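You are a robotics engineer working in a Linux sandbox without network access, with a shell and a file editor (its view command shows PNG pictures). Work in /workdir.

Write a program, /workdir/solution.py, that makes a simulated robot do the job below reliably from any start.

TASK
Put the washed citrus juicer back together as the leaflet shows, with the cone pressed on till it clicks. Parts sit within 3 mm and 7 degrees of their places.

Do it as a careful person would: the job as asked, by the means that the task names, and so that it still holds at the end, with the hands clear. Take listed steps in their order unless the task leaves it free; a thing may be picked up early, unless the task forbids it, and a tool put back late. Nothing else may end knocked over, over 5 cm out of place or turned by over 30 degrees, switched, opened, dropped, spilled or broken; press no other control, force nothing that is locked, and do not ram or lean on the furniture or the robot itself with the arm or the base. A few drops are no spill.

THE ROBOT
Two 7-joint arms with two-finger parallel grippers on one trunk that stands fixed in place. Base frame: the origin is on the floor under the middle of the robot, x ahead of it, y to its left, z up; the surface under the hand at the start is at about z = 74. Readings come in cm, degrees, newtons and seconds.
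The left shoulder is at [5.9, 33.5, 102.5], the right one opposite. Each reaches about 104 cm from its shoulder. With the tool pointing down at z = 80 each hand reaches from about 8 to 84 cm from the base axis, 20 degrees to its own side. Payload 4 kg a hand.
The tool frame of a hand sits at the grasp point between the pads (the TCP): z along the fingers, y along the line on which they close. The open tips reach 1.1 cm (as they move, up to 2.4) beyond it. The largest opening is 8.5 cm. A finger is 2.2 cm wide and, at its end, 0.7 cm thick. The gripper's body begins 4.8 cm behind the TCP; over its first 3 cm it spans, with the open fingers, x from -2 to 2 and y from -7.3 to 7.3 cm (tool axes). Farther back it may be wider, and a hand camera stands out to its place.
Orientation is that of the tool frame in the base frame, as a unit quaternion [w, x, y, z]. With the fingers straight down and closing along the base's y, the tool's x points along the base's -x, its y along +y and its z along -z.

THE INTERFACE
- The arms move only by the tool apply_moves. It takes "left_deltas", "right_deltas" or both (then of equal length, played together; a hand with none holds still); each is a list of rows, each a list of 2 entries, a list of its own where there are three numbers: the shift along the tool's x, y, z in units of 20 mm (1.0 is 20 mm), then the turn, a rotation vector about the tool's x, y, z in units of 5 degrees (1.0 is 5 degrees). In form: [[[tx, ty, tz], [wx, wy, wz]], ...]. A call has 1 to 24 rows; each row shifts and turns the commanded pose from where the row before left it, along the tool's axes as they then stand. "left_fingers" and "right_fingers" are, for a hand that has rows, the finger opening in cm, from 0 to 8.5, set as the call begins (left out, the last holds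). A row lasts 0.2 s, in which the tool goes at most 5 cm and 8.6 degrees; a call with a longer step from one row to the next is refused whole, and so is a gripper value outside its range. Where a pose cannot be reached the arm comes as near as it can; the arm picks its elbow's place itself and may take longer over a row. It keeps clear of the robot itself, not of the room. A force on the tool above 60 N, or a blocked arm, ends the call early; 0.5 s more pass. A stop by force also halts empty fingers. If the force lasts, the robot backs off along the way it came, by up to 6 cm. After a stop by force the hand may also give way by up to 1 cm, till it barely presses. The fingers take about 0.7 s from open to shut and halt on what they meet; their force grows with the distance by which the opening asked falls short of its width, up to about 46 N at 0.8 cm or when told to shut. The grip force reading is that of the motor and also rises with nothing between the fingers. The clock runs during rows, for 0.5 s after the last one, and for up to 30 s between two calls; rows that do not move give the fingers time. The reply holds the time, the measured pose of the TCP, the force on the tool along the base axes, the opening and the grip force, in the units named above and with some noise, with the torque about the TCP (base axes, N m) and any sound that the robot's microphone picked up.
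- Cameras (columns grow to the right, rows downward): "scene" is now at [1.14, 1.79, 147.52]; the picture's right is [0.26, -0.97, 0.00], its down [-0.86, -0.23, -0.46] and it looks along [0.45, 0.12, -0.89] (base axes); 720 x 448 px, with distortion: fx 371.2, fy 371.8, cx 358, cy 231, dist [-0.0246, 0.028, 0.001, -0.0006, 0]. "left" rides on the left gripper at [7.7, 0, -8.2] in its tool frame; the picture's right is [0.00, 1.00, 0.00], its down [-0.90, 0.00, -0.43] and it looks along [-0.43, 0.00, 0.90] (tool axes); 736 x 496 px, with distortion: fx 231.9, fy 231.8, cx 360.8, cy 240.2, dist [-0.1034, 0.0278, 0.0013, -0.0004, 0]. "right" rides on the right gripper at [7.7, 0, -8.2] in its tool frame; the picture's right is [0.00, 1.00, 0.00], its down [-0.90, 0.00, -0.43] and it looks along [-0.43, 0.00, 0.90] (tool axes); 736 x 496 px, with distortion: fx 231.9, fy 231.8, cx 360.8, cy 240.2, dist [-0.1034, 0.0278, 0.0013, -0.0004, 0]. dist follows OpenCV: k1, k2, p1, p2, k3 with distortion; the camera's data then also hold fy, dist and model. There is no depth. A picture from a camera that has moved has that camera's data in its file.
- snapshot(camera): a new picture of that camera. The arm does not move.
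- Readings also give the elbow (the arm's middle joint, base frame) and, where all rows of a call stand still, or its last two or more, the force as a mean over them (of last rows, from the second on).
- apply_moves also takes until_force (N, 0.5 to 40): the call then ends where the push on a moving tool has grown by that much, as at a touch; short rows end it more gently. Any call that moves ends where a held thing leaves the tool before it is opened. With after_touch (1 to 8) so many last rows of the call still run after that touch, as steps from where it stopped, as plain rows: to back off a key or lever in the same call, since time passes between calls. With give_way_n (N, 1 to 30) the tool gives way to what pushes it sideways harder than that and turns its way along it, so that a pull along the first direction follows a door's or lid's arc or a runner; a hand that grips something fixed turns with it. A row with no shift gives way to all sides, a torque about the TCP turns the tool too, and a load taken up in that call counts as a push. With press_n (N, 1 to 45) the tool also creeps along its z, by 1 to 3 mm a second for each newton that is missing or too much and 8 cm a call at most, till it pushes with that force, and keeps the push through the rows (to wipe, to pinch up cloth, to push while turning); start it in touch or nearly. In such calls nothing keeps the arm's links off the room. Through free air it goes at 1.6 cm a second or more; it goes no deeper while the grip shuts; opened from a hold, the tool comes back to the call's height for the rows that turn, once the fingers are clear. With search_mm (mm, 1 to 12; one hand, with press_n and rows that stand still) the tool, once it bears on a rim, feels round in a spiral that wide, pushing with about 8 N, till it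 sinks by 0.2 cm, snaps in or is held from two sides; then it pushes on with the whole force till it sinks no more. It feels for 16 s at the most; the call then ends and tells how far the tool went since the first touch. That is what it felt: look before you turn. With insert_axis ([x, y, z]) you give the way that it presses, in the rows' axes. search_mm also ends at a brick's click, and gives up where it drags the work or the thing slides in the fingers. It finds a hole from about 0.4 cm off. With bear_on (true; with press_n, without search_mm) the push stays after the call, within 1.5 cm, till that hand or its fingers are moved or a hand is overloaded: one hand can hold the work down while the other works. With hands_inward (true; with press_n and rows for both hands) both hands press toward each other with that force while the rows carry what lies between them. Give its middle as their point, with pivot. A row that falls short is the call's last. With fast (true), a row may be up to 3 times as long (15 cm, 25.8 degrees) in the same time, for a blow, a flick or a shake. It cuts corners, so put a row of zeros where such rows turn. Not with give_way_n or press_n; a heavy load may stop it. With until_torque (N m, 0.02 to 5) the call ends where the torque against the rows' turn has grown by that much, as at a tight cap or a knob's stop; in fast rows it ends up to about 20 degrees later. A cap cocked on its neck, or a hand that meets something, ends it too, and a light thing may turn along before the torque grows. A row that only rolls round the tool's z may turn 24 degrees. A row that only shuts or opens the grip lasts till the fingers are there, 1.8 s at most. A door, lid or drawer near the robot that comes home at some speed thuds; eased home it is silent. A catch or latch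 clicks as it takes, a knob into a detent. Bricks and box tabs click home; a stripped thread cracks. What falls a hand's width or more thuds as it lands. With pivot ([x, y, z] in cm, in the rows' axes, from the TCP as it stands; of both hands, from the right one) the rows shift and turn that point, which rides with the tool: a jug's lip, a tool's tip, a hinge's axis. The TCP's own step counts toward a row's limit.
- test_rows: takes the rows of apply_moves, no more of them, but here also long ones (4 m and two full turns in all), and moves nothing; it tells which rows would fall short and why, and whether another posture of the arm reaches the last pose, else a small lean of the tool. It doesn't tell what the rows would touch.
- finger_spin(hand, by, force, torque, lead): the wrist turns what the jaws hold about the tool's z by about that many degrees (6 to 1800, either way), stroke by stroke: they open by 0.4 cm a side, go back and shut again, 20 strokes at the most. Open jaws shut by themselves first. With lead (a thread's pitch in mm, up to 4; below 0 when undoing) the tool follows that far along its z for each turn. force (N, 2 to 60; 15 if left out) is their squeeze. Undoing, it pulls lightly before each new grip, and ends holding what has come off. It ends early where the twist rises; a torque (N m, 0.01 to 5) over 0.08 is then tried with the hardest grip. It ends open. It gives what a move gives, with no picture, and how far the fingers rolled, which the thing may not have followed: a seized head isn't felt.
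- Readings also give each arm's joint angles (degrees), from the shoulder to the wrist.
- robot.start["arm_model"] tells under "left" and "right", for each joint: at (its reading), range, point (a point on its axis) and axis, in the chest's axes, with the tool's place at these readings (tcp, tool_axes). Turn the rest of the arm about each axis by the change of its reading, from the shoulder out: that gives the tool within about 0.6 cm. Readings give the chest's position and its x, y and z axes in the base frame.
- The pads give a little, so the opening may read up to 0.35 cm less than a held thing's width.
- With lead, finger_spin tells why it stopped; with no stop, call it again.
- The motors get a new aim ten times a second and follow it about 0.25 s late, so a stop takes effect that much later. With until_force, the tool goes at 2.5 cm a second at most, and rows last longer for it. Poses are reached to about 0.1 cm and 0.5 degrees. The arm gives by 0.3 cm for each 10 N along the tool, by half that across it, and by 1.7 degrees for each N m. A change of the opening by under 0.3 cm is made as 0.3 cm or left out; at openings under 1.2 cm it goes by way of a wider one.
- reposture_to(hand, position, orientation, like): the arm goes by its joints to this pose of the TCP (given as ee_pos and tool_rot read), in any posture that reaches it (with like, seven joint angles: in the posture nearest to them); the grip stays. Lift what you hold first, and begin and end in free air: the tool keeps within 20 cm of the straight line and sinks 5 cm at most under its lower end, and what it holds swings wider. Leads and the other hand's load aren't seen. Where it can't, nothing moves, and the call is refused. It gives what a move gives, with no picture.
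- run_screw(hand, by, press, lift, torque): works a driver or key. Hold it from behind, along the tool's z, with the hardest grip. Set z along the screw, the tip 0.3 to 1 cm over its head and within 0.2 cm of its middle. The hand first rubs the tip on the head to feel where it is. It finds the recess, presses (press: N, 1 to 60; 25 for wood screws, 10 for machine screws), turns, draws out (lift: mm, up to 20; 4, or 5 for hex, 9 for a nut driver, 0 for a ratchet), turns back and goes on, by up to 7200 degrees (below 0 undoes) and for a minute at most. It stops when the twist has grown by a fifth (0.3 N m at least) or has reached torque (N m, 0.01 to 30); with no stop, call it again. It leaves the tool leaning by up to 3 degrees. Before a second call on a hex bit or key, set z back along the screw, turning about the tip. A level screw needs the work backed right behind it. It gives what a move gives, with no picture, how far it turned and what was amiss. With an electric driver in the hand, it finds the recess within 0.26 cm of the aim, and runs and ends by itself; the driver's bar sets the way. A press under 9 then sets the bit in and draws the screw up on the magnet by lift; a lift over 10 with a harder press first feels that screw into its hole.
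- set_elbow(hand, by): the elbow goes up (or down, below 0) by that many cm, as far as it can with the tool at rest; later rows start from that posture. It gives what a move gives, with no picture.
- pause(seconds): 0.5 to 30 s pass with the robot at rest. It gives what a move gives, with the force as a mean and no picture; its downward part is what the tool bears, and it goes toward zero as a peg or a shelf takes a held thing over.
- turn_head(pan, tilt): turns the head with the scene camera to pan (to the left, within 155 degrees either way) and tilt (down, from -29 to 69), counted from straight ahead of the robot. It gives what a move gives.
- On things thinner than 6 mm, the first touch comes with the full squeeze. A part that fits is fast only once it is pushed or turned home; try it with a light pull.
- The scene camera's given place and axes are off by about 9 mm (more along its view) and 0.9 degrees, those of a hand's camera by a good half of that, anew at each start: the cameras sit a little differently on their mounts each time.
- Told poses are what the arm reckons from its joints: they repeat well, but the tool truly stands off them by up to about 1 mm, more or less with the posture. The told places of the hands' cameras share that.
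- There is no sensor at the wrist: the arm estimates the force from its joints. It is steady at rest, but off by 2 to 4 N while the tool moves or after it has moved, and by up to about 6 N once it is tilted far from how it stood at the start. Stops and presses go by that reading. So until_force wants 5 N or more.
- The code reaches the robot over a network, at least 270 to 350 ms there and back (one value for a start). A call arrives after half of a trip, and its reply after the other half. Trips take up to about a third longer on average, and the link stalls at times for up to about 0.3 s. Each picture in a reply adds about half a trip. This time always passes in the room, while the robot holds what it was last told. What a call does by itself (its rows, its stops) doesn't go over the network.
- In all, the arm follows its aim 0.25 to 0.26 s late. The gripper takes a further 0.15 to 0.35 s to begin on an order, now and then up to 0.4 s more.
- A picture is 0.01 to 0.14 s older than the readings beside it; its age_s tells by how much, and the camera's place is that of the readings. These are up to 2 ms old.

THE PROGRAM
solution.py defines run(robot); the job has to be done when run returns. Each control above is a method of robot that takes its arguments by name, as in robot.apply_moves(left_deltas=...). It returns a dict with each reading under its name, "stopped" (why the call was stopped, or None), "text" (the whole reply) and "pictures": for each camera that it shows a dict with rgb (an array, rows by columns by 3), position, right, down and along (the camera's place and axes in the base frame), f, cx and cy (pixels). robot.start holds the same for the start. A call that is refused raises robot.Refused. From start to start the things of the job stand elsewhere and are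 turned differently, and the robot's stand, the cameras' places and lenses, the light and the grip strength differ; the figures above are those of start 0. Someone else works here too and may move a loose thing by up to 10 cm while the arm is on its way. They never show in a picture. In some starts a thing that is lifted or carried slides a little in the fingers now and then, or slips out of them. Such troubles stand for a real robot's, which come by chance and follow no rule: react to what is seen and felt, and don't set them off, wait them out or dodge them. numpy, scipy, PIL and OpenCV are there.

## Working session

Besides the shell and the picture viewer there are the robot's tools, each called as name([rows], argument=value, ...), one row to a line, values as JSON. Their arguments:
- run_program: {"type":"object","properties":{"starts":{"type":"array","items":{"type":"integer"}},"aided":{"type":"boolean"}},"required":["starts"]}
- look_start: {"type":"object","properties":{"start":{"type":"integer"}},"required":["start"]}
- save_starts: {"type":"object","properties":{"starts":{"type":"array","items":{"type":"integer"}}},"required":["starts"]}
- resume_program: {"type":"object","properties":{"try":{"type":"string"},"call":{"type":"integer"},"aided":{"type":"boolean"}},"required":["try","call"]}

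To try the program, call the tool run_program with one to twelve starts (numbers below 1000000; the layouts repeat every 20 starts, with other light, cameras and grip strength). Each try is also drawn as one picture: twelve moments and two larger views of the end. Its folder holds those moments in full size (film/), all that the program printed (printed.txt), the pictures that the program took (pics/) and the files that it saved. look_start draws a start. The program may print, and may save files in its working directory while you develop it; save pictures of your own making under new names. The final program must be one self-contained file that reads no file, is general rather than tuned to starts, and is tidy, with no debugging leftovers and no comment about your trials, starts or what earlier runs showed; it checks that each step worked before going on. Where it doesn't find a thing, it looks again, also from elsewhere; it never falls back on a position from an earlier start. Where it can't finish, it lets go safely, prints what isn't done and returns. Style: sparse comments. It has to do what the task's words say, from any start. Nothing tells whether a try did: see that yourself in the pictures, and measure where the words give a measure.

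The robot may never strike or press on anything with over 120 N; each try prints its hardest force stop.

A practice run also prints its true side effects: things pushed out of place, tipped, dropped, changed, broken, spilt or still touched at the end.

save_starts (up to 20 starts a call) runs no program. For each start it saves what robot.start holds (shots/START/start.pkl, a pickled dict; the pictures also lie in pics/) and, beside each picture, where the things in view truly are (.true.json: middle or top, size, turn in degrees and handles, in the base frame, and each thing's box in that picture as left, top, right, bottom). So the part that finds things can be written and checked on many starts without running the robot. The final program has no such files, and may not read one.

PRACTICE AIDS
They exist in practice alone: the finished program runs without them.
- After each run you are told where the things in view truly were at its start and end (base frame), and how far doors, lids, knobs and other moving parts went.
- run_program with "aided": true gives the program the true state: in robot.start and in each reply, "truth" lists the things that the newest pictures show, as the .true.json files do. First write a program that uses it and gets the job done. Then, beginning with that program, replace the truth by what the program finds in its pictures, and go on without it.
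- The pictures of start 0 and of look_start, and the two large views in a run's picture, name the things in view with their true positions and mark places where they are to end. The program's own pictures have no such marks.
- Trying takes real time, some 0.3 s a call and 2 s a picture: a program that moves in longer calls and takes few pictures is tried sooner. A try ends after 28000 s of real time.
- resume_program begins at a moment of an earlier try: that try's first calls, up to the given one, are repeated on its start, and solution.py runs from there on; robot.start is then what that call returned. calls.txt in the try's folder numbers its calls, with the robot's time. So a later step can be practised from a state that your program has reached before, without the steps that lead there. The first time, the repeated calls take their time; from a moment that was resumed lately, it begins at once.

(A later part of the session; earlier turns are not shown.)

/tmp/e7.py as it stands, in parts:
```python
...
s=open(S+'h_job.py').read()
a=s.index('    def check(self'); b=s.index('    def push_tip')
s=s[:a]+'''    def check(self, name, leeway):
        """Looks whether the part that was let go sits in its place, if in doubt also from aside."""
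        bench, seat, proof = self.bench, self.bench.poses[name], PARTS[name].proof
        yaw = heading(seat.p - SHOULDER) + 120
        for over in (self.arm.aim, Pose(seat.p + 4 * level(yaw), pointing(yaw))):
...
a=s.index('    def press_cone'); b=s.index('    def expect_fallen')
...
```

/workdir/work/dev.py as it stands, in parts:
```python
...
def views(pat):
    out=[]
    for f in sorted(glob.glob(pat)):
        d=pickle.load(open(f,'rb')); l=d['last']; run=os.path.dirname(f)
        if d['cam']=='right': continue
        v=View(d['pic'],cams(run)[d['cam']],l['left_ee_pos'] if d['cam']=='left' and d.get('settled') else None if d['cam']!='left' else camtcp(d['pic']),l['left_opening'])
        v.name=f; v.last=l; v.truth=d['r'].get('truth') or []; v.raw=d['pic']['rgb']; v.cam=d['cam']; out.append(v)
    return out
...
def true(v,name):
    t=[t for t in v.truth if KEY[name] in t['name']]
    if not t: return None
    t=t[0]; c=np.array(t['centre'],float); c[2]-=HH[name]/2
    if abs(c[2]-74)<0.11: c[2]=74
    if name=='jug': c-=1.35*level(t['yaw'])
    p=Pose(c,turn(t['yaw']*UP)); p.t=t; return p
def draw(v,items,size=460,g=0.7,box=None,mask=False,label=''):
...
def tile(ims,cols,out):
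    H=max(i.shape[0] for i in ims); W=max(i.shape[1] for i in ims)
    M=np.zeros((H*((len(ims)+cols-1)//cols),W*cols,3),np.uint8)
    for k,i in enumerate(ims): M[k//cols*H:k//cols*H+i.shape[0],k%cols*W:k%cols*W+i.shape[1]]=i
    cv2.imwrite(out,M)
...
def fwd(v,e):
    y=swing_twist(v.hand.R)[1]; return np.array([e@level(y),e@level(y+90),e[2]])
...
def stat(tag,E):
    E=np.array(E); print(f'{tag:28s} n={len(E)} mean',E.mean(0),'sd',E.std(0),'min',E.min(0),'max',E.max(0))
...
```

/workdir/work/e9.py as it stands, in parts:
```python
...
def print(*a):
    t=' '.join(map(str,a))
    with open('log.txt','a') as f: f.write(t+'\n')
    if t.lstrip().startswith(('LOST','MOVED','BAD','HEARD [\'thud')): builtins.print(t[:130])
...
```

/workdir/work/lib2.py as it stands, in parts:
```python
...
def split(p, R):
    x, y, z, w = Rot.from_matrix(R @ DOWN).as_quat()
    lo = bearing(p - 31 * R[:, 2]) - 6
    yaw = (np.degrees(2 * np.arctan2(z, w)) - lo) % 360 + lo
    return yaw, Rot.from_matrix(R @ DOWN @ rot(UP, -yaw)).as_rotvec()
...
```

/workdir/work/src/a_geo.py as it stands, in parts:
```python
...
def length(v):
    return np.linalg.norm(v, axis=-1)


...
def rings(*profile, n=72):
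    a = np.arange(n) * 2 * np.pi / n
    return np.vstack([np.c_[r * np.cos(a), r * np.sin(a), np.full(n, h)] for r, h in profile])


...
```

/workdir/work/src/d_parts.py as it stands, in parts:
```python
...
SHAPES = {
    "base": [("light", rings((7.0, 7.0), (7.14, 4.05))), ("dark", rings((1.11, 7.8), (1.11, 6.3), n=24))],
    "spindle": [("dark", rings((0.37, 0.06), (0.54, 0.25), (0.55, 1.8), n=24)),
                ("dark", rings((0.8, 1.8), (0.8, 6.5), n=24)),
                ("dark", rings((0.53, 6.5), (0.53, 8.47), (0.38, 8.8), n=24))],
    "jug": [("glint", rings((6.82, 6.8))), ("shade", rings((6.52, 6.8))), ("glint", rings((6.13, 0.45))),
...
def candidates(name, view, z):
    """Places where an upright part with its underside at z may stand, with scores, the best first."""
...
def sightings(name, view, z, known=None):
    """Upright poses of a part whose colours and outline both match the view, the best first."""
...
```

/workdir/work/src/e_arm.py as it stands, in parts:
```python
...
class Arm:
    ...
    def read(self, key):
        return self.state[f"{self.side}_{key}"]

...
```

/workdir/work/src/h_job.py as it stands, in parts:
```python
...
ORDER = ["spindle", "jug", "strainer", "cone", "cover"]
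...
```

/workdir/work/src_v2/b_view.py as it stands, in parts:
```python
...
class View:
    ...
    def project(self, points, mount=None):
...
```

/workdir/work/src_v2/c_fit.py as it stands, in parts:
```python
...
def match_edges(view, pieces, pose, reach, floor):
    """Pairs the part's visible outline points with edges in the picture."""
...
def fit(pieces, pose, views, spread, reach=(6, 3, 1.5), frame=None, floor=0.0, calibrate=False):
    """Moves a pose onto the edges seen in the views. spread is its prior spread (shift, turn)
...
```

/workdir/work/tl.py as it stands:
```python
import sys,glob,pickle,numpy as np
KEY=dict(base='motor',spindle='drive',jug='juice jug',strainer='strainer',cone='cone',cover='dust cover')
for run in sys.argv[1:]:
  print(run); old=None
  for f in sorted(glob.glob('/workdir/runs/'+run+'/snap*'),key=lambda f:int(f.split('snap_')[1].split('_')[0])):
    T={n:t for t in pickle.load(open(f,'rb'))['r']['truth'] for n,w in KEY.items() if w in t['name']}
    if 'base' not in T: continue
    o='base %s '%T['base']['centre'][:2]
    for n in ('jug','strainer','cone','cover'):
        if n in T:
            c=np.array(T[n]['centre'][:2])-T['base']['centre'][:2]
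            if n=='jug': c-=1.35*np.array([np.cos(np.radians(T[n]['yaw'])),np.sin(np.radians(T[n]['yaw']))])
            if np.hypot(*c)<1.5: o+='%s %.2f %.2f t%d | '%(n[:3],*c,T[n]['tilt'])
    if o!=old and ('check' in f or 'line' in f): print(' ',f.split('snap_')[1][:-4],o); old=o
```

run_program(starts=[66,70,72,73,74,75,76,77,78,79], aided=true)

```text
start 66: the program ran to its end; ended at 273 s after 147 calls; force stops 0; side effects: none; picture: runs/030_start66/film.png
truly, at the start (base frame, cm): juicer motor base middle [49.2, 11.5, 77.9], turned -180.0 degrees; drive spindle middle [28.4, 17.5, 78.8], turned -76.0 degrees; juice jug middle [28.3, -17.7, 77.4], turned -87.0 degrees; pulp strainer middle [44.1, 32.3, 75.5], turned 160.0 degrees; dust cover middle [47.1, -12.6, 77.8], turned 26.0 degrees; reamer cone middle [26.7, 32.7, 76.6], turned 57.0 degrees; leaflet middle [71.6, -2.7, 87.3], turned -88.0 degrees; spindle holder middle [28.4, 17.5, 75.0], turned -76.0 degrees; ice pack middle [34.5, -46.5, 75.1], turned -90.0 degrees; short divider middle [47.3, -55.0, 77.4], turned -90.0 degrees; long divider middle [51.4, -55.0, 77.4], turned -90.0 degrees; peg rack middle [49.5, -55.0, 75.5], turned -90.0 degrees; dressing pot middle [35.5, -56.0, 76.0], turned -90.0 degrees
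truly, at the end (base frame, cm): juicer motor base middle [49.3, 11.5, 77.9], turned -180.0 degrees; drive spindle middle [49.2, 11.4, 84.6], turned -120.0 degrees; juice jug middle [49.2, 10.0, 83.6], turned -90.0 degrees; pulp strainer middle [49.3, 11.3, 87.5], turned 161.0 degrees; dust cover middle [49.3, 11.3, 91.2], turned 26.0 degrees; reamer cone middle [49.2, 11.5, 89.3], turned 57.0 degrees; ice pack middle [34.5, -46.5, 75.1], turned -90.0 degrees; dressing pot middle [35.5, -56.0, 76.0], turned -90.0 degrees; short divider middle [47.3, -55.0, 77.4], turned -90.0 degrees; long divider middle [51.4, -55.0, 77.4], turned -90.0 degrees; spindle holder middle [28.4, 17.5, 75.0], turned -76.0 degrees; peg rack middle [49.5, -55.0, 75.5], turned -90.0 degrees; lunch box middle [44.5, -75.5, 77.0], turned -90.0 degrees

start 70: the program ran to its end; ended at 347 s after 179 calls; force stops 0; side effects: none; picture: runs/030_start70/film.png
truly, at the start (base frame, cm): juicer motor base middle [52.0, 20.0, 77.9], turned -113.0 degrees; drive spindle middle [37.0, 24.3, 78.8], turned -58.0 degrees; juice jug middle [36.8, -2.6, 77.4], turned -111.0 degrees; pulp strainer middle [54.5, 39.3, 75.5], turned 173.0 degrees; dust cover middle [57.9, -10.1, 77.8], turned -90.0 degrees; reamer cone middle [31.7, 34.8, 76.6], turned 51.0 degrees; spindle holder middle [37.0, 24.3, 75.0], turned -58.0 degrees; leaflet middle [79.0, 13.3, 87.3], turned -98.0 degrees; ice pack middle [39.5, -41.5, 75.1], turned -90.0 degrees
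truly, at the end (base frame, cm): juicer motor base middle [52.0, 20.0, 77.9], turned -113.0 degrees; drive spindle middle [52.0, 20.0, 84.6], turned -52.0 degrees; juice jug middle [52.0, 18.6, 83.6], turned -89.0 degrees; pulp strainer middle [52.1, 19.9, 87.5], turned 165.0 degrees; dust cover middle [52.1, 19.9, 91.2], turned -90.0 degrees; reamer cone middle [52.0, 20.0, 89.3], turned 51.0 degrees; dressing pot middle [40.5, -51.0, 76.0], turned -90.0 degrees; spindle holder middle [37.0, 24.3, 75.0], turned -58.0 degrees; ice pack middle [39.5, -41.5, 75.1], turned -90.0 degrees; short divider middle [52.3, -50.0, 77.4], turned -90.0 degrees; long divider middle [56.4, -50.0, 77.4], turned -90.0 degrees; peg rack middle [54.5, -50.0, 75.5], turned -90.0 degrees; lunch box middle [49.5, -70.5, 77.0], turned -90.0 degrees
DROPPED strainer [47.78 39.23 89.66] 
AGAIN cover
HUNT cover
SEARCH cover
DOUBT cover

start 72: the program ran to its end; ended at 283 s after 151 calls; force stops 0; side effects: none; picture: runs/030_start72/film.png
truly, at the start (base frame, cm): juicer motor base middle [51.4, 13.9, 77.9], turned -113.0 degrees; drive spindle middle [42.1, 38.6, 78.8], turned -72.0 degrees; juice jug middle [36.2, -7.9, 77.4], turned 178.0 degrees; pulp strainer middle [62.1, 45.9, 75.5], turned -84.0 degrees; dust cover middle [57.1, -10.0, 77.8], turned -89.0 degrees; reamer cone middle [46.3, 48.8, 76.6], turned 35.0 degrees; spindle holder middle [42.1, 38.6, 75.0], turned -72.0 degrees; ice pack middle [39.5, -36.5, 75.1], turned -90.0 degrees; short divider middle [52.3, -45.0, 77.4], turned -90.0 degrees; leaflet middle [80.3, 13.8, 87.3], turned -92.0 degrees; long divider middle [56.4, -45.0, 77.4], turned -90.0 degrees; peg rack middle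 [54.5, -45.0, 75.5], turned -90.0 degrees; dressing pot middle [40.5, -46.0, 76.0], turned -90.0 degrees
truly, at the end (base frame, cm): juicer motor base middle [49.1, 6.5, 77.9], turned -112.0 degrees; juice jug middle [49.2, 5.1, 83.6], turned -90.0 degrees; pulp strainer middle [49.1, 6.4, 87.5], turned -84.0 degrees; dust cover middle [49.2, 6.3, 91.2], turned -88.0 degrees; reamer cone middle [49.1, 6.5, 89.3], turned 35.0 degrees; dressing pot middle [40.5, -46.0, 76.0], turned -90.0 degrees; short divider middle [52.3, -45.0, 77.4], turned -90.0 degrees; ice pack middle [39.5, -36.5, 75.1], turned -90.0 degrees; spindle holder middle [42.1, 38.5, 75.0], turned -72.0 degrees; long divider middle [56.4, -45.0, 77.4], turned -90.0 degrees; peg rack middle [54.5, -45.0, 75.5], turned -90.0 degrees; lunch box middle [49.5, -65.5, 77.0], turned -90.0 degrees
MOVED base

start 73: the program ran to its end; ended at 263 s after 143 calls; force stops 0; side effects: none; picture: runs/030_start73/film.png
truly, at the start (base frame, cm): juicer motor base middle [36.3, 10.5, 77.9], turned -90.0 degrees; drive spindle middle [29.9, 24.5, 78.8], turned -88.0 degrees; juice jug middle [29.4, -9.9, 77.4], turned -95.0 degrees; pulp strainer middle [50.3, 32.2, 75.5], turned 100.0 degrees; dust cover middle [56.0, -6.4, 77.8], turned -83.0 degrees; reamer cone middle [29.8, 38.7, 76.6], turned 76.0 degrees; spindle holder middle [29.9, 24.5, 75.0], turned -88.0 degrees; leaflet middle [69.9, 24.5, 87.3], turned -89.0 degrees; ice pack middle [34.5, -41.5, 75.1], turned -90.0 degrees; long divider middle [51.4, -50.0, 77.4], turned -90.0 degrees; short divider middle [47.3, -50.0, 77.4], turned -90.0 degrees; peg rack middle [49.5, -50.0, 75.5], turned -90.0 degrees
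truly, at the end (base frame, cm): juicer motor base middle [36.3, 10.5, 77.9], turned -90.0 degrees; drive spindle middle [36.3, 10.4, 84.6], turned -91.0 degrees; juice jug middle [36.4, 9.1, 83.6], turned -90.0 degrees; pulp strainer middle [36.3, 10.4, 87.5], turned 110.0 degrees; dust cover middle [36.3, 10.5, 91.2], turned -83.0 degrees; reamer cone middle [36.3, 10.4, 89.3], turned 76.0 degrees; dressing pot middle [35.5, -51.0, 76.0], turned -90.0 degrees; short divider middle [47.3, -50.0, 77.4], turned -90.0 degrees; ice pack middle [34.5, -41.5, 75.1], turned -90.0 degrees; spindle holder middle [29.9, 24.6, 75.0], turned -88.0 degrees; long divider middle [51.4, -50.0, 77.4], turned -90.0 degrees; peg rack middle [49.5, -50.0, 75.5], turned -90.0 degrees; leaflet middle [69.9, 24.5, 87.3], turned -89.0 degrees; lunch box middle [44.5, -70.5, 77.0], turned -90.0 degrees

start 74: the program ran to its end; ended at 270 s after 146 calls; force stops 0; side effects: none; picture: runs/030_start74/film.png
truly, at the start (base frame, cm): juicer motor base middle [43.9, 2.9, 77.9], turned 180.0 degrees; drive spindle middle [30.5, 21.5, 78.8], turned -63.0 degrees; juice jug middle [32.6, -17.3, 77.4], turned -83.0 degrees; pulp strainer middle [45.2, 26.8, 75.5], turned 6.0 degrees; dust cover middle [50.6, -20.9, 77.8], turned -90.0 degrees; reamer cone middle [31.8, 9.1, 76.6], turned -5.0 degrees; long divider middle [51.4, -60.0, 77.4], turned -90.0 degrees; short divider middle [47.3, -60.0, 77.4], turned -90.0 degrees; ice pack middle [34.5, -51.5, 75.1], turned -90.0 degrees; peg rack middle [49.5, -60.0, 75.5], turned -90.0 degrees; leaflet middle [72.7, 7.7, 87.3], turned -83.0 degrees; dressing pot middle [35.5, -61.0, 76.0], turned -90.0 degrees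; spindle holder middle [30.5, 21.5, 75.0], turned -63.0 degrees
truly, at the end (base frame, cm): juicer motor base middle [43.9, 2.9, 77.9], turned 180.0 degrees; juice jug middle [43.8, 1.5, 83.6], turned -90.0 degrees; pulp strainer middle [43.9, 2.9, 87.5], turned 8.0 degrees; dust cover middle [44.0, 2.9, 91.2], turned -80.0 degrees; reamer cone middle [43.9, 2.9, 89.3], turned -5.0 degrees; ice pack middle [34.5, -51.5, 75.1], turned -90.0 degrees; spindle holder middle [30.5, 21.5, 75.0], turned -63.0 degrees; dressing pot middle [35.5, -61.0, 76.0], turned -90.0 degrees; short divider middle [47.3, -60.0, 77.4], turned -90.0 degrees; long divider middle [51.4, -60.0, 77.4], turned -90.0 degrees; peg rack middle [49.5, -60.0, 75.5], turned -90.0 degrees

start 75: the program ran to its end; ended at 284 s after 150 calls; force stops 0; side effects: none; picture: runs/030_start75/film.png
truly, at the start (base frame, cm): juicer motor base middle [49.9, 17.3, 77.9], turned 5.0 degrees; drive spindle middle [32.0, 28.9, 78.8], turned -73.0 degrees; juice jug middle [35.1, -4.4, 77.4], turned -82.0 degrees; pulp strainer middle [47.2, 48.3, 75.5], turned -123.0 degrees; dust cover middle [54.7, -12.3, 77.8], turned 8.0 degrees; reamer cone middle [56.0, 33.8, 76.6], turned -180.0 degrees; spindle holder middle [32.0, 28.9, 75.0], turned -73.0 degrees; leaflet middle [77.4, 13.9, 87.3], turned -85.0 degrees; ice pack middle [39.5, -36.5, 75.1], turned -90.0 degrees; short divider middle [52.3, -45.0, 77.4], turned -90.0 degrees; dressing pot middle [40.5, -46.0, 76.0], turned -90.0 degrees
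truly, at the end (base frame, cm): juicer motor base middle [49.9, 17.3, 77.9], turned 5.0 degrees; drive spindle middle [49.9, 17.3, 84.6], turned -112.0 degrees; juice jug middle [49.9, 16.0, 83.6], turned -90.0 degrees; pulp strainer middle [50.0, 17.2, 87.5], turned -123.0 degrees; dust cover middle [50.0, 17.2, 91.2], turned 28.0 degrees; reamer cone middle [49.9, 17.3, 89.3], turned 159.0 degrees; dressing pot middle [40.5, -46.0, 76.0], turned -90.0 degrees; spindle holder middle [32.0, 28.9, 75.0], turned -73.0 degrees; short divider middle [52.3, -45.0, 77.4], turned -90.0 degrees; ice pack middle [39.5, -36.5, 75.1], turned -90.0 degrees; long divider middle [56.4, -45.0, 77.4], turned -90.0 degrees; peg rack middle [54.5, -45.0, 75.5], turned -90.0 degrees; lunch box middle [49.5, -65.5, 77.0], turned -90.0 degrees

start 76: the program ran to its end; ended at 299 s after 155 calls; force stops 0; side effects: none; picture: runs/030_start76/film.png
truly, at the start (base frame, cm): juicer motor base middle [44.6, 14.6, 77.9], turned -83.0 degrees; drive spindle middle [29.9, 30.3, 78.8], turned -116.0 degrees; juice jug middle [31.4, -6.0, 77.4], turned 6.0 degrees; pulp strainer middle [49.5, 38.6, 75.5], turned 136.0 degrees; dust cover middle [50.7, -4.0, 77.8], turned -95.0 degrees; reamer cone middle [27.2, 42.9, 76.6], turned -38.0 degrees; ice pack middle [34.5, -36.5, 75.1], turned -90.0 degrees; long divider middle [51.4, -45.0, 77.4], turned -90.0 degrees; short divider middle [47.3, -45.0, 77.4], turned -90.0 degrees; spindle holder middle [29.9, 30.3, 75.0], turned -116.0 degrees; leaflet middle [70.8, 13.1, 87.3], turned -91.0 degrees; peg rack middle [49.5, -45.0, 75.5], turned -90.0 degrees; dressing pot middle [35.5, -46.0, 76.0], turned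 -90.0 degrees
truly, at the end (base frame, cm): juicer motor base middle [44.6, 14.6, 77.9], turned -83.0 degrees; drive spindle middle [44.6, 14.6, 84.6], turned -137.0 degrees; juice jug middle [44.7, 13.1, 83.6], turned -90.0 degrees; pulp strainer middle [44.6, 14.5, 87.5], turned 137.0 degrees; dust cover middle [44.6, 14.5, 91.2], turned -95.0 degrees; reamer cone middle [44.6, 14.6, 89.3], turned -39.0 degrees; dressing pot middle [35.5, -46.0, 76.0], turned -90.0 degrees; short divider middle [47.3, -45.0, 77.4], turned -90.0 degrees; spindle holder middle [29.9, 30.4, 75.0], turned -116.0 degrees; long divider middle [51.4, -45.0, 77.4], turned -90.0 degrees; ice pack middle [34.5, -36.5, 75.1], turned -90.0 degrees; peg rack middle [49.5, -45.0, 75.5], turned -90.0 degrees; lunch box middle [44.5, -65.5, 77.0], turned -90.0 degrees; leaflet middle [70.8, 13.1, 87.3], turned -91.0 degrees
SEARCH base

start 77: the program ran to its end; ended at 280 s after 145 calls; force stops 0; side effects: none; picture: runs/030_start77/film.png
truly, at the start (base frame, cm): juicer motor base middle [47.2, 19.2, 77.9], turned -156.0 degrees; drive spindle middle [30.9, 33.7, 78.8], turned -101.0 degrees; juice jug middle [32.6, -6.2, 77.4], turned -106.0 degrees; pulp strainer middle [46.7, 40.1, 75.5], turned -119.0 degrees; dust cover middle [50.7, -5.5, 77.8], turned 81.0 degrees; reamer cone middle [28.5, 17.2, 76.6], turned -143.0 degrees; spindle holder middle [30.9, 33.7, 75.0], turned -101.0 degrees; leaflet middle [73.7, 9.2, 87.3], turned -96.0 degrees
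truly, at the end (base frame, cm): juicer motor base middle [47.2, 19.2, 77.9], turned -156.0 degrees; drive spindle middle [47.2, 19.2, 84.6], turned -96.0 degrees; juice jug middle [47.2, 17.9, 83.6], turned -90.0 degrees; pulp strainer middle [47.2, 19.3, 87.5], turned -118.0 degrees; dust cover middle [47.2, 19.4, 91.2], turned 82.0 degrees; reamer cone middle [47.2, 19.2, 89.3], turned -143.0 degrees; dressing pot middle [35.5, -46.0, 76.0], turned -90.0 degrees; short divider middle [47.3, -45.0, 77.4], turned -90.0 degrees; spindle holder middle [30.9, 33.7, 75.0], turned -101.0 degrees; long divider middle [51.4, -45.0, 77.4], turned -90.0 degrees; ice pack middle [34.5, -36.5, 75.1], turned -90.0 degrees; peg rack middle [49.5, -45.0, 75.5], turned -90.0 degrees; lunch box middle [44.5, -65.5, 77.0], turned -90.0 degrees

start 78: the program ran to its end; ended at 388 s after 203 calls; force stops 0; side effects: none; picture: runs/030_start78/film.png
truly, at the start (base frame, cm): juicer motor base middle [54.8, 14.5, 77.9], turned -85.0 degrees; drive spindle middle [35.1, 30.7, 78.8], turned -87.0 degrees; juice jug middle [38.9, -6.1, 77.4], turned -89.0 degrees; pulp strainer middle [57.7, 33.5, 75.5], turned -12.0 degrees; dust cover middle [60.2, -16.7, 77.8], turned -3.0 degrees; reamer cone middle [37.6, 51.5, 76.6], turned 163.0 degrees; ice pack middle [44.5, -36.5, 75.1], turned -90.0 degrees; short divider middle [57.3, -45.0, 77.4], turned -90.0 degrees; long divider middle [61.4, -45.0, 77.4], turned -90.0 degrees; dressing pot middle [45.5, -46.0, 76.0], turned -90.0 degrees; spindle holder middle [35.1, 30.7, 75.0], turned -87.0 degrees; peg rack middle [59.5, -45.0, 75.5], turned -90.0 degrees
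truly, at the end (base frame, cm): juicer motor base middle [54.8, 14.5, 77.9], turned -85.0 degrees; drive spindle middle [54.8, 14.5, 84.6], turned -144.0 degrees; juice jug middle [54.9, 13.1, 83.6], turned -87.0 degrees; pulp strainer middle [54.8, 14.4, 87.5], turned -9.0 degrees; dust cover middle [54.9, 14.4, 91.2], turned 18.0 degrees; reamer cone middle [54.8, 14.5, 89.3], turned 162.0 degrees; spindle holder middle [35.0, 30.7, 75.0], turned -87.0 degrees; dressing pot middle [45.5, -46.0, 76.0], turned -90.0 degrees; ice pack middle [44.5, -36.5, 75.1], turned -90.0 degrees; short divider middle [57.3, -45.0, 77.4], turned -90.0 degrees; long divider middle [61.4, -45.0, 77.4], turned -90.0 degrees; peg rack middle [59.5, -45.0, 75.5], turned -90.0 degrees; lunch box middle [54.5, -65.5, 77.0], turned -90.0 degrees
FEEL spindle 1.35 
DOUBT cover
DOUBT cover
MISSED cover the cover is not seen in its place
DROPPED cover [54.95 14.65 102.22] 
HUNT cover

start 79: the program ran to its end; ended at 267 s after 146 calls; force stops 0; side effects: none; picture: runs/030_start79/film.png
truly, at the start (base frame, cm): juicer motor base middle [45.2, 9.1, 77.9], turned 87.0 degrees; drive spindle middle [30.6, 19.7, 78.8], turned -60.0 degrees; juice jug middle [28.4, -3.5, 77.4], turned -88.0 degrees; pulp strainer middle [54.6, 44.0, 75.5], turned 178.0 degrees; dust cover middle [45.8, -9.7, 77.8], turned -22.0 degrees; reamer cone middle [41.8, 30.2, 76.6], turned -37.0 degrees; spindle holder middle [30.6, 19.7, 75.0], turned -60.0 degrees; leaflet middle [75.2, 10.3, 87.3], turned -92.0 degrees; ice pack middle [34.5, -41.5, 75.1], turned -90.0 degrees; long divider middle [51.4, -50.0, 77.4], turned -90.0 degrees; short divider middle [47.3, -50.0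, 77.4], turned -90.0 degrees; peg rack middle [49.5, -50.0, 75.5], turned -90.0 degrees
truly, at the end (base frame, cm): juicer motor base middle [45.2, 9.1, 77.9], turned 87.0 degrees; drive spindle middle [45.2, 9.1, 84.6], turned -93.0 degrees; juice jug middle [45.2, 7.7, 83.6], turned -90.0 degrees; pulp strainer middle [45.2, 9.1, 87.5], turned -173.0 degrees; dust cover middle [45.3, 9.1, 91.2], turned -22.0 degrees; reamer cone middle [45.2, 9.1, 89.3], turned -36.0 degrees; dressing pot middle [35.5, -51.0, 76.0], turned -90.0 degrees; short divider middle [47.3, -50.0, 77.4], turned -90.0 degrees; ice pack middle [34.5, -41.5, 75.1], turned -90.0 degrees; spindle holder middle [30.5, 19.7, 75.0], turned -60.0 degrees; long divider middle [51.4, -50.0, 77.4], turned -90.0 degrees; peg rack middle [49.5, -50.0, 75.5], turned -90.0 degrees; lunch box middle [44.5, -70.5, 77.0], turned -90.0 degrees
```

```bash
cd /workdir; python work/res.py '030*'; for n in jug strainer cover; do echo $n; for r in runs/030_*; do echo "${r:9} $(grep -E " off $n" $r/log.txt | sed 's/.*off [a-z]* //' | tr '\n' ' ') | $(grep -E "aside $n" $r/log.txt | sed 's/.*aside [a-z]* //')"; done; done
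```

```text
030_start66 spi 0.14 hex+0 | jug 0.18 | str 0.20 | con 0.10 | cov 0.20 snap
030_start70 spi 0.00 hex+1 | jug 0.06 | str 0.14 | con 0.00 | cov 0.14 snap
030_start72 spi 0.00 hex+3 | jug 0.11 | str 0.10 | con 0.00 | cov 0.22 snap
030_start73 spi 0.10 hex-1 | jug 0.11 | str 0.10 | con 0.10 | cov 0.00 snap
030_start74 spi 0.00 hex+0 | jug 0.11 | str 0.00 | con 0.00 | cov 0.10 snap
030_start75 spi 0.00 hex+3 | jug 0.05 | str 0.14 | con 0.00 | cov 0.14 snap
030_start76 spi 0.00 hex+6 | jug 0.18 | str 0.10 | con 0.00 | cov 0.10 snap
030_start77 spi 0.00 hex+0 | jug 0.05 | str 0.10 | con 0.00 | cov 0.20 snap
030_start78 spi 0.00 hex+1 | jug 0.06 | str 0.10 | con 0.00 | cov 0.14 snap
030_start79 spi 0.00 hex+0 | jug 0.05 | str 0.00 | con 0.00 | cov 0.10 snap
jug
start66 [-0.07 -0.04]  | 0.53 0.50 0.01 0.60 [-0.07 -0.05]
start70 [-0.10 -0.07]  | 0.46 0.53 -0.02 0.53 [-0.06 -0.03]
start72 [0.01 -0.05]  | 0.59 0.59 0.02 0.60 [0.03 -0.03]
start73 [0.06 0.00]  | 0.54 0.56 0.02 0.61 [0.06 0.02]
start74 [-0.06 0.02]  | 0.57 0.46 -0.03 0.62 [-0.06 0.06]
start75 [0.02 -0.02]  | 0.56 0.58 0.02 0.56 [-0.03 0.02]
start76 [0.05 -0.09]  | 0.55 0.46 -0.06 0.59 [0.03 -0.05]
start77 [0.07 0.02]  | 0.57 0.60 0.04 0.61 [0.02 0.05]
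start78 [0.01 -0.07]  | 0.49 0.47 -0.08 0.62 [0.03 -0.05]
start79 [0.02 -0.04]  | 0.59 0.57 0.02 0.55 [0.03 -0.04]
strainer
start66 [-0.01 -0.15]  | 0.83 0.86 0.01 0.51 [-0.04 -0.13]
start70 [-0.03 0.10]  | 0.86 0.88 -0.01 0.49 [-0.04 0.07]
start72 [-0.05 -0.02]  | 0.84 0.84 0.02 0.51 [-0.04 -0.01]
start73 [0.04 -0.14]  | 0.85 0.89 0.03 0.47 [0.02 -0.16]
start74 [0.00 0.01]  | 0.90 0.94 0.04 0.50 [-0.01 0.03]
start75 [-0.07 -0.04]  | 0.80 0.84 -0.01 0.47 [-0.08 -0.04]
start76 [-0.01 -0.15]  | 0.87 0.89 0.01 0.57 [-0.00 -0.17]
start77 [0.02 -0.06]  | 0.76 0.86 0.06 0.45 [-0.04 -0.04]
start78 [-0.02 0.02]  | 0.90 0.93 0.00 0.56 [-0.03 0.01]
start79 [0.06 0.01]  | 0.86 0.84 0.04 0.56 [0.09 -0.01]
cover
start66 [0.02 -0.10]  | 0.50 0.66 -0.07 0.59 [0.06 -0.14]
start70 [0.12 -0.39] [0.15 -0.21]  | 0.66 0.66 -0.19 0.49 [0.15 -0.22]
start72 [0.01 -0.14]  | 0.48 0.69 -0.05 0.52 [0.04 -0.21]
start73 [-0.16 0.13]  | 0.55 0.64 -0.03 0.45 [-0.03 0.06]
start74 [0.00 0.05]  | 0.63 0.70 -0.11 0.53 [0.07 0.02]
start75 [0.08 -0.04]  | 0.35 0.69 -0.10 0.57 [0.16 -0.30]
start76 [-0.23 -0.00]  | 0.39 0.63 0.12 0.45 [-0.01 -0.36]
start77 [-0.04 0.19]  | 0.35 0.71 0.04 0.53 [-0.02 -0.07]
start78 [-0.05 -0.12]  | 0.38 0.68 -0.01 0.57 [0.11 -0.27]
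start79 [0.01 -0.01]  | 0.32 0.61 -0.00 0.55 [0.04 -0.28]
```

```bash
cd /workdir && sed -n '/plan cover/,$p' runs/030_start70/log.txt | cut -c1-150 | head -36; echo; head -12 runs/030_start76/log.txt | cut -c1-130; echo; sed -n '/shut cover/,$p' runs/030_start78/log.txt | cut -c1-150 | head -16; python work/tl.py 030_start78 030_start66; sed -n '/shut spindle/,/check spindle/p' runs/030_start78/log.txt | cut -c1-150
```

```text
 31 249.8    plan cover 0.26 [-39.43 65.51 51.26 190.45] lean 10.00
 32 252.8    spot cover 0.47 e[-0.20 0.11 0.05]t0.0/0
 32 252.8    plan cover 0.23 [-40.01 62.91 48.45 180.02] lean 10.00
 33 259.4    track cover 0.84 e[0.00 0.01 0.12]t0.6/0
 34 264.7    track cover 0.05 e[6.98 6.82 0.12]t0.7/0
 34 264.7 AGAIN cover
 34 264.7    plan cover 0.22 [-40.05 62.75 47.67 180.14] lean 10.63
 35 268.8 HUNT cover
 35 274.8 short [58.84 -11.10 105.70] [58.44 -10.70 102.76] 6.38 [39.80 63.80 6.40 2.30 -6.30 110.70 85.30] None
 35 276.0 short [61.09 -12.33 105.70] [58.55 -10.59 102.83] 8.68 [39.70 64.00 6.40 1.90 -6.20 111.00 83.80] None
 35 277.4 short [62.70 -10.32 105.70] [58.58 -10.54 102.88] 16.98 [39.60 63.40 7.10 3.10 -7.20 110.30 79.30] None
 35 283.8 short [61.00 -8.39 105.70] [58.69 -10.28 103.45] 19.09 [39.80 63.30 26.30 1.60 -25.90 111.70 33.20] None
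 35 283.8 SEARCH cover
 36 288.0    plan cover 3.46 [-38.36 66.86 57.06 277.90] lean 20.00
 37 294.6    spot cover 0.62 e[0.01 -0.10 0.05]t0.0/0
 37 294.6    plan cover 3.38 [-44.21 66.15 58.12 289.41] lean 10.00
 38 301.4    track cover 0.87 e[0.02 0.03 0.05]t0.6/0
 39 306.6    track cover 0.63 e[-0.02 0.05 0.07]t0.7/0
 39 309.0    shut cover 2.39
 40 315.8    held cover 0.58 e[-0.03 -0.03 0.05]t0.3/1 0.68 e[-0.02 0.13 0.29]t3.7/1 prior e[0.01 0.00 0.04]t0.3/1
 40 315.8    stack strainer 1.00 e[0.05 -0.03 0.01]t0.0/0 shift [0.14 -0.12 0.01]
 40 330.6    sink True 0.05 [0.01 -0.07] [-1.50 -1.30 3.50]
 41 334.9    on stack cover 0.53 e[0.02 -0.09 0.05]t0.0/0
 41 334.9    loose cover 0.63 e[0.04 -0.11 -0.03]t1.1/0
 41 334.9    on stack cone 0.37 e[-0.01 0.20 0.10]t0.0/0
 41 334.9    off cover [0.12 -0.39]
 41 334.9 DOUBT cover
 42 342.1    on stack cover 0.57 e[0.04 -0.03 0.05]t0.0/0
 42 342.1    loose cover 0.61 e[0.06 -0.10 -0.12]t2.7/0
 42 342.1    on stack cone 0.43 e[-0.01 0.08 0.10]t0.0/0
 42 342.1    off cover [0.15 -0.21]
 42 342.1 check cover
 43 344.1    on stack cover 0.66 e[0.04 -0.01 0.05]t0.0/0
 43 344.1    loose cover 0.66 e[0.06 -0.07 -0.15]t2.8/0
 43 344.1    on stack cone 0.49 e[-0.01 0.11 0.10]t0.0/0
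 43 344.1    aside cover 0.66 0.66 -0.19 0.49 [0.15 -0.22]

  1   9.5 survey spindle 0.65 e[-1.05 0.25 0.00]t0.0/0
  1   9.5 survey strainer 1.04 e[-0.79 0.25 0.00]t0.0/0
  1   9.5 survey cone 0.78 e[-0.61 0.71 0.00]t0.0/0
  1   9.5 survey cover 0.60 e[-0.60 0.08 0.05]t0.0/0
  1   9.5 SEARCH base
  7  38.3    spot base 0.39 e[0.83 0.57 0.00]t0.0/0
  8  42.7    spot base 0.86 e[-0.64 0.73 0.00]t0.0/0
  9  47.1    spot base 0.99 e[-0.81 -0.74 0.00]t0.0/0
 10  51.0    spot base 0.94 e[0.47 -1.01 0.00]t0.0/0
 10  51.0 calibrated [-0.32 -0.47 -1.03 0.23 -0.27 0.12] [0.96 0.97 0.97 0.96] e[0.01 -0.06 0.00]t0.0/0
 10  51.0    spot spindle 0.91 e[-0.02 0.13 0.00]t0.0/0
 10  51.0    spot strainer 0.91 e[-0.01 0.02 0.00]t0.0/0

 32 270.7    shut cover 2.41
 33 277.8    held cover 0.68 e[-0.04 0.11 -0.15]t0.4/2 0.74 e[-0.08 0.09 -0.20]t0.1/2 prior e[0.11 0.03 -0.10]t0.3/2
 33 277.8    stack strainer 0.95 e[-0.00 0.04 0.01]t0.0/0 shift [0.11 0.12 0.01]
 33 292.1    sink True -0.10 [0.11 -0.04] [1.50 1.00 0.60]
 34 296.2    on stack cover 0.32 e[0.10 0.06 0.05]t0.0/0
 34 296.2    loose cover 0.77 e[0.12 0.03 -0.04]t3.0/0
 34 296.2 DOUBT cover
 35 301.2    on stack cover 0.38 e[0.05 -0.21 0.05]t0.0/0
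 35 301.2    loose cover 0.69 e[0.02 -0.12 0.09]t3.9/0
 35 301.2 DOUBT cover
 35 301.2 MISSED cover the cover is not seen in its place
 35 301.2    plan cover 0.10 [-21.07 57.81 68.08 121.23] lean 0.00
 36 303.5    track cover 0.80 e[0.05 0.10 0.02]t1.0/0
 36 303.5    plan cover 0.10 [-21.07 57.81 68.08 121.23] lean 0.00
 37 307.6    track cover 0.54 e[0.06 -0.34 0.37]t1.9/0
 38 312.7    track cover 0.80 e[0.04 0.04 0.10]t0.5/0
030_start78
  09_line_up base [54.8, 14.5] 
  16_check base [54.8, 14.5] jug -0.00 -0.15 t0 | 
  23_check base [54.8, 14.5] jug -0.00 -0.15 t0 | str 0.00 -0.10 t0 | 
  29_check base [54.8, 14.5] jug 0.03 0.05 t0 | str 0.10 0.20 t0 | con 0.00 -0.10 t0 | 
  33_line_up base [54.8, 14.5] jug 0.03 0.05 t0 | str 0.10 0.10 t0 | con 0.00 0.00 t0 | 
  34_check base [54.8, 14.5] jug 0.13 0.05 t0 | str 0.20 0.00 t0 | con 0.00 0.00 t0 | cov 0.30 0.00 t0 | 
  47_line_up base [54.8, 14.5] jug 0.03 -0.05 t0 | str -0.10 -0.10 t0 | con 0.00 0.00 t0 | 
  48_check base [54.8, 14.5] jug 0.03 -0.05 t0 | str 0.00 -0.10 t0 | con 0.00 0.00 t0 | cov 0.10 -0.10 t0 | 
030_start66
  09_line_up base [49.2, 11.5] 
  15_check base [49.2, 11.5] jug -0.00 -0.15 t0 | 
  22_check base [49.3, 11.5] jug -0.10 -0.15 t0 | str 0.00 -0.20 t0 | 
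  28_check base [49.3, 11.5] jug -0.10 -0.15 t0 | str 0.00 -0.20 t0 | con -0.10 -0.10 t0 | 
  32_line_up base [49.3, 11.5] jug -0.10 -0.15 t0 | str 0.00 -0.20 t0 | con 0.00 -0.10 t0 | 
  33_check base [49.3, 11.5] jug -0.10 -0.15 t0 | str 0.00 -0.20 t0 | con -0.10 0.00 t0 | cov 0.00 -0.20 t0 | 
  8  50.7    shut spindle 1.68
  9  55.8    held spindle 0.45 e[0.01 -0.00 -0.06]t0.3/0 0.57 e[-0.12 -0.01 -0.30]t0.3/0 prior e[-0.04 -0.02 0.02]t0.1/0
  9  55.8    stack base 0.87 e[0.08 -0.03 0.02]t0.0/0 shift [0.10 -0.01 0.02]
  9  62.8    sink True 1.31 [0.07 0.00] [0.50 -0.50 1.20]
  9  66.0    twist -24.00 1.31 156.84 None
  9  68.8    twist -24.00 1.29 132.68 None
  9  71.5    twist -24.00 1.29 118.68 stopped in row 7 (left hand): the torque
  9  74.5    twist -24.00 1.29 94.72 None
  9  75.9    twist 5.00 1.32 99.52 None
 10  76.9    held spindle 0.51 e[0.03 0.16 -0.30]t1.1/1 0.62 e[0.04 0.16 0.09]t1.5/1 prior e[0.01 0.17 -0.28]t0.9/1
 10  94.8 FEEL spindle 1.35 
 10  97.6    twist 24.00 0.07 120.18 stopped in row 10 (left hand): the torqu
 10  99.0    twist -5.00 0.04 115.23 None
 11 104.0    on stack spindle 0.79 e[-0.01 0.09 0.00]t0.0/0
 11 104.0    loose spindle 0.79 e[-0.03 0.13 -0.07]t0.2/0
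 11 104.0 check spindle
```

```bash
cd /workdir && python - <<'EOF'
exec(open('/workdir/work/dev.py').read())
ims=[]
for f in ['runs/030_start78/snap_34*','runs/030_start78/snap_35*','runs/030_start79/snap_*check*','runs/030_start75/snap_*check*']:
    v=views(sorted(glob.glob(f),key=lambda s:int(s.split('snap_')[1][:2]))[-1])[0]; t=true(v,'cover'); t.p[2]=87.4
    ims.append(draw(v,[(SHAPES['cover'],t)],700,g=.9))
tile(ims,2,'/tmp/a.png')
v=views('runs/030_start76/snap_01*')[0]; t=true(v,'base')
print(candidates('base',v,74), v.camera.grey)
uv=v.project(t(rings((5,6.6),n=8))).astype(int); print(v.rgb[uv[:,1],uv[:,0]])
cv2.imwrite('/tmp/b.png',np.asarray(v.raw)[...,::-1])
EOF
```

```text
[(np.float64(0.6793147020737437), array([78.25,  2.75, 74.  ])), (np.float64(0.6612685703204536), array([60.5 , 21.25, 74.  ])), (np.float64(0.6112828964182987), array([61.5, 28. , 74. ])), (np.float64(0.602861266467515), array([78.25, 13.5 , 74.  ]))] [148. 146. 147.]
[[1.72 1.75 1.73]
 [1.72 1.75 1.63]
 [1.7  1.66 1.48]
 [1.67 1.63 1.4 ]
 [1.71 1.74 1.73]
 [1.72 1.75 1.73]
 [1.71 1.73 1.71]
 [1.72 1.75 1.73]]
```

View /tmp/a.png

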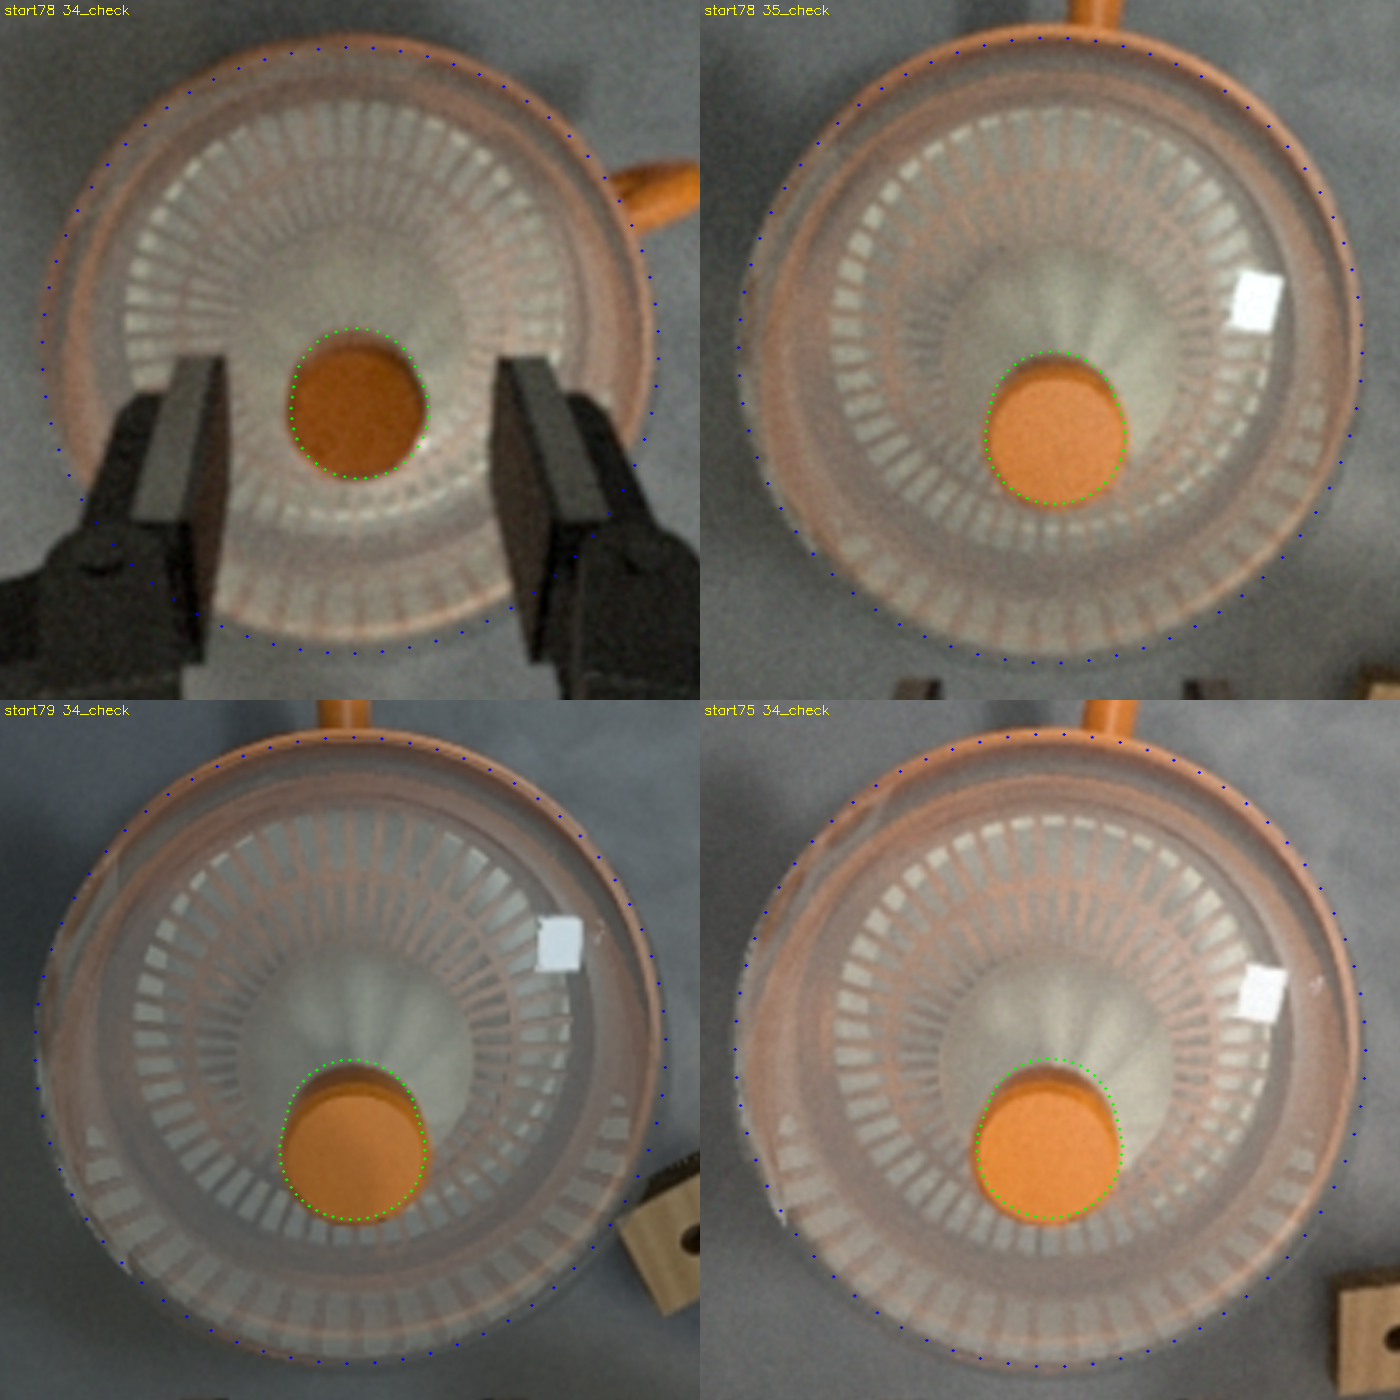

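View /tmp/b.png

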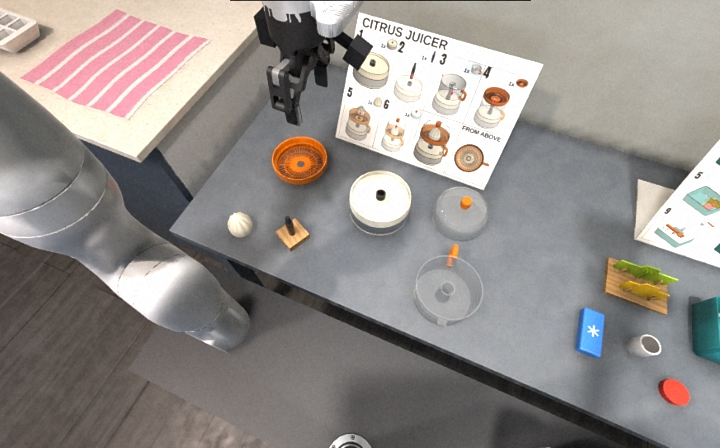

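```bash
cd /workdir && cat > work/t33.py <<'EOF'
exec(open('/workdir/work/dev.py').read())
V=[]
for run in sorted(glob.glob('runs/021_*')+glob.glob('runs/030_*')):
    for f in sorted(glob.glob(run+'/snap*'),key=lambda s:int(s.split('snap_')[1][:2]))[-7:]:
        v=views(f)[0]
        t=true(v,'cover')
        if t is None or v.cam!='left' or t.t['tilt']>0 or length(t.p-v.hand.p)>24: continue
        if t.p[2]<75: t.p[2]=74; v.kind='table'
        elif abs(t.p[2]-87.35)<.06: t.p[2]=87.4; v.kind='stack'
        else: continue
        v.red,v.glint; del v.raw,v.rgb,v.light; v.t=t; V.append(v)
print(len(V))
def shape(x):
    return [("red",rings((x[0],x[1]),(x[2],x[3]-.15),(x[2]-x[4],x[3]),n=24)),("glint",rings((x[5],0),(x[6],2),(x[7],3.5),(x[8],4.5),(x[9],5.4)))]
x=np.array([1.16,5.9,1.16,7.7,.1,6.4,6.6,6.5,5.95,5.06]); x0=x.copy()
for it,w in enumerate((4,3,2,2)):
    M=[match_edges(v,shape(x)[:1 if v.kind=='stack' else 2],v.t,w,0) for v in V]
    def res(y):
        out=[]; S=shape(y)
        for v,(s,e,n,real,ch) in zip(V,M):
            for c,pts in S:
                k=real&(ch==c)
                if k.any():
                    uv=v.project(v.t(pts)); out.append((uv@n[k].T).max(0)-(e[k]*n[k]).sum(1))
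        return np.r_[np.concatenate(out),(y-x0)*8]
    x=least_squares(res,x,loss='soft_l1',f_scale=.7,max_nfev=8,diff_step=3e-3).x; print(x,np.median(abs(res(x))),np.median(abs(res(x0))))
for tag,S in (('old',SHAPES['cover']),('new',shape(x)),('knob',shape(x)[:1])):
    for kind in ('table','stack'):
        E=[]
        for v in V:
            if v.kind==kind:
                p,(s,)=fit(S,v.t,[v],[.3,.3,0,0,0,0]); E.append(np.r_[fwd(v,p.p-v.t.p)[:2],s])
        stat(tag+' '+kind,E)
EOF
python work/t33.py
cat > work/t34.py <<'EOF'
exec(open('/workdir/work/dev.py').read())
import collections
old=colour_mask
def new(rgb,colour):
    if colour in('bright','dull'):
        r,g,b=np.moveaxis(rgb,-1,0); warm,light=(r-b)/(r+.15),rgb.mean(-1)
        m=(light>1.15)&(warm>-.04)&(warm<.4); return m if colour=='bright' else ~m
    return old(rgb,colour)
miss=collections.defaultdict(list); n=0
for f in sorted(glob.glob('runs/0[123]*/snap_01_survey.pkl')):
    if f<'runs/016': continue
    v=views(f)[0]; n+=1
    for name,cm,tag in [('base',old,'base old'),('base',new,'base new')]+[(k,old,k) for k in ORDER]:
        colour_mask=cm; t=true(v,name); s=sightings(name,v,74+.4*(name=='spindle'))
        if t is not None and (not s or length((s[0][1].p-t.p)[:2])>3): miss[tag].append(f[5:].split('/')[0].replace('start','')+('(wrong)' if s else ''))
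print(n,dict(miss))
EOF
python work/t34.py
```

```text
98
[1.04 5.72 1.17 7.78 0.12 6.33 6.59 6.44 5.94 5.2 ] 0.8433095068658076 0.9636249275261282
[1.02 5.65 1.21 7.7  0.08 6.32 6.6  6.42 5.95 5.21] 0.8079871640034071 0.9412059607181504
[1.05 5.74 1.19 7.75 0.11 6.32 6.61 6.45 5.95 5.21] 0.7233841883324921 0.8816160426612356
[1.02 5.65 1.21 7.69 0.08 6.32 6.61 6.47 5.95 5.21] 0.7000918780668144 0.8526675347839614
old table                    n=62 mean [ 0.02 -0.02  0.6 ] sd [0.06 0.07 0.12] min [-0.11 -0.18  0.34] max [0.15 0.13 0.86]
old stack                    n=36 mean [ 0.01 -0.02  0.59] sd [0.09 0.05 0.12] min [-0.28 -0.11  0.33] max [0.12 0.08 0.75]
new table                    n=62 mean [-0.   -0.01  0.68] sd [0.05 0.07 0.09] min [-0.13 -0.16  0.44] max [0.14 0.13 0.86]
new stack                    n=36 mean [-0.05 -0.02  0.58] sd [0.09 0.05 0.12] min [-0.29 -0.12  0.33] max [0.05 0.07 0.74]
knob table                   n=62 mean [0.01 0.01 0.89] sd [0.05 0.06 0.08] min [-0.13 -0.16  0.62] max [0.13 0.16 1.  ]
knob stack                   n=36 mean [-0.    0.    0.85] sd [0.05 0.06 0.06] min [-0.14 -0.11  0.76] max [0.06 0.12 0.98]
57 {'cover': ['017_30(wrong)', '019_59(wrong)', '020_59(wrong)', '021_67(wrong)', '026_59(wrong)'], 'jug': ['018_48', '030_76'], 'spindle': ['020_45(wrong)', '026_45(wrong)'], 'strainer': ['020_45(wrong)', '026_45(wrong)'], 'cone': ['020_45(wrong)', '026_45(wrong)'], 'base old': ['030_76']}
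```

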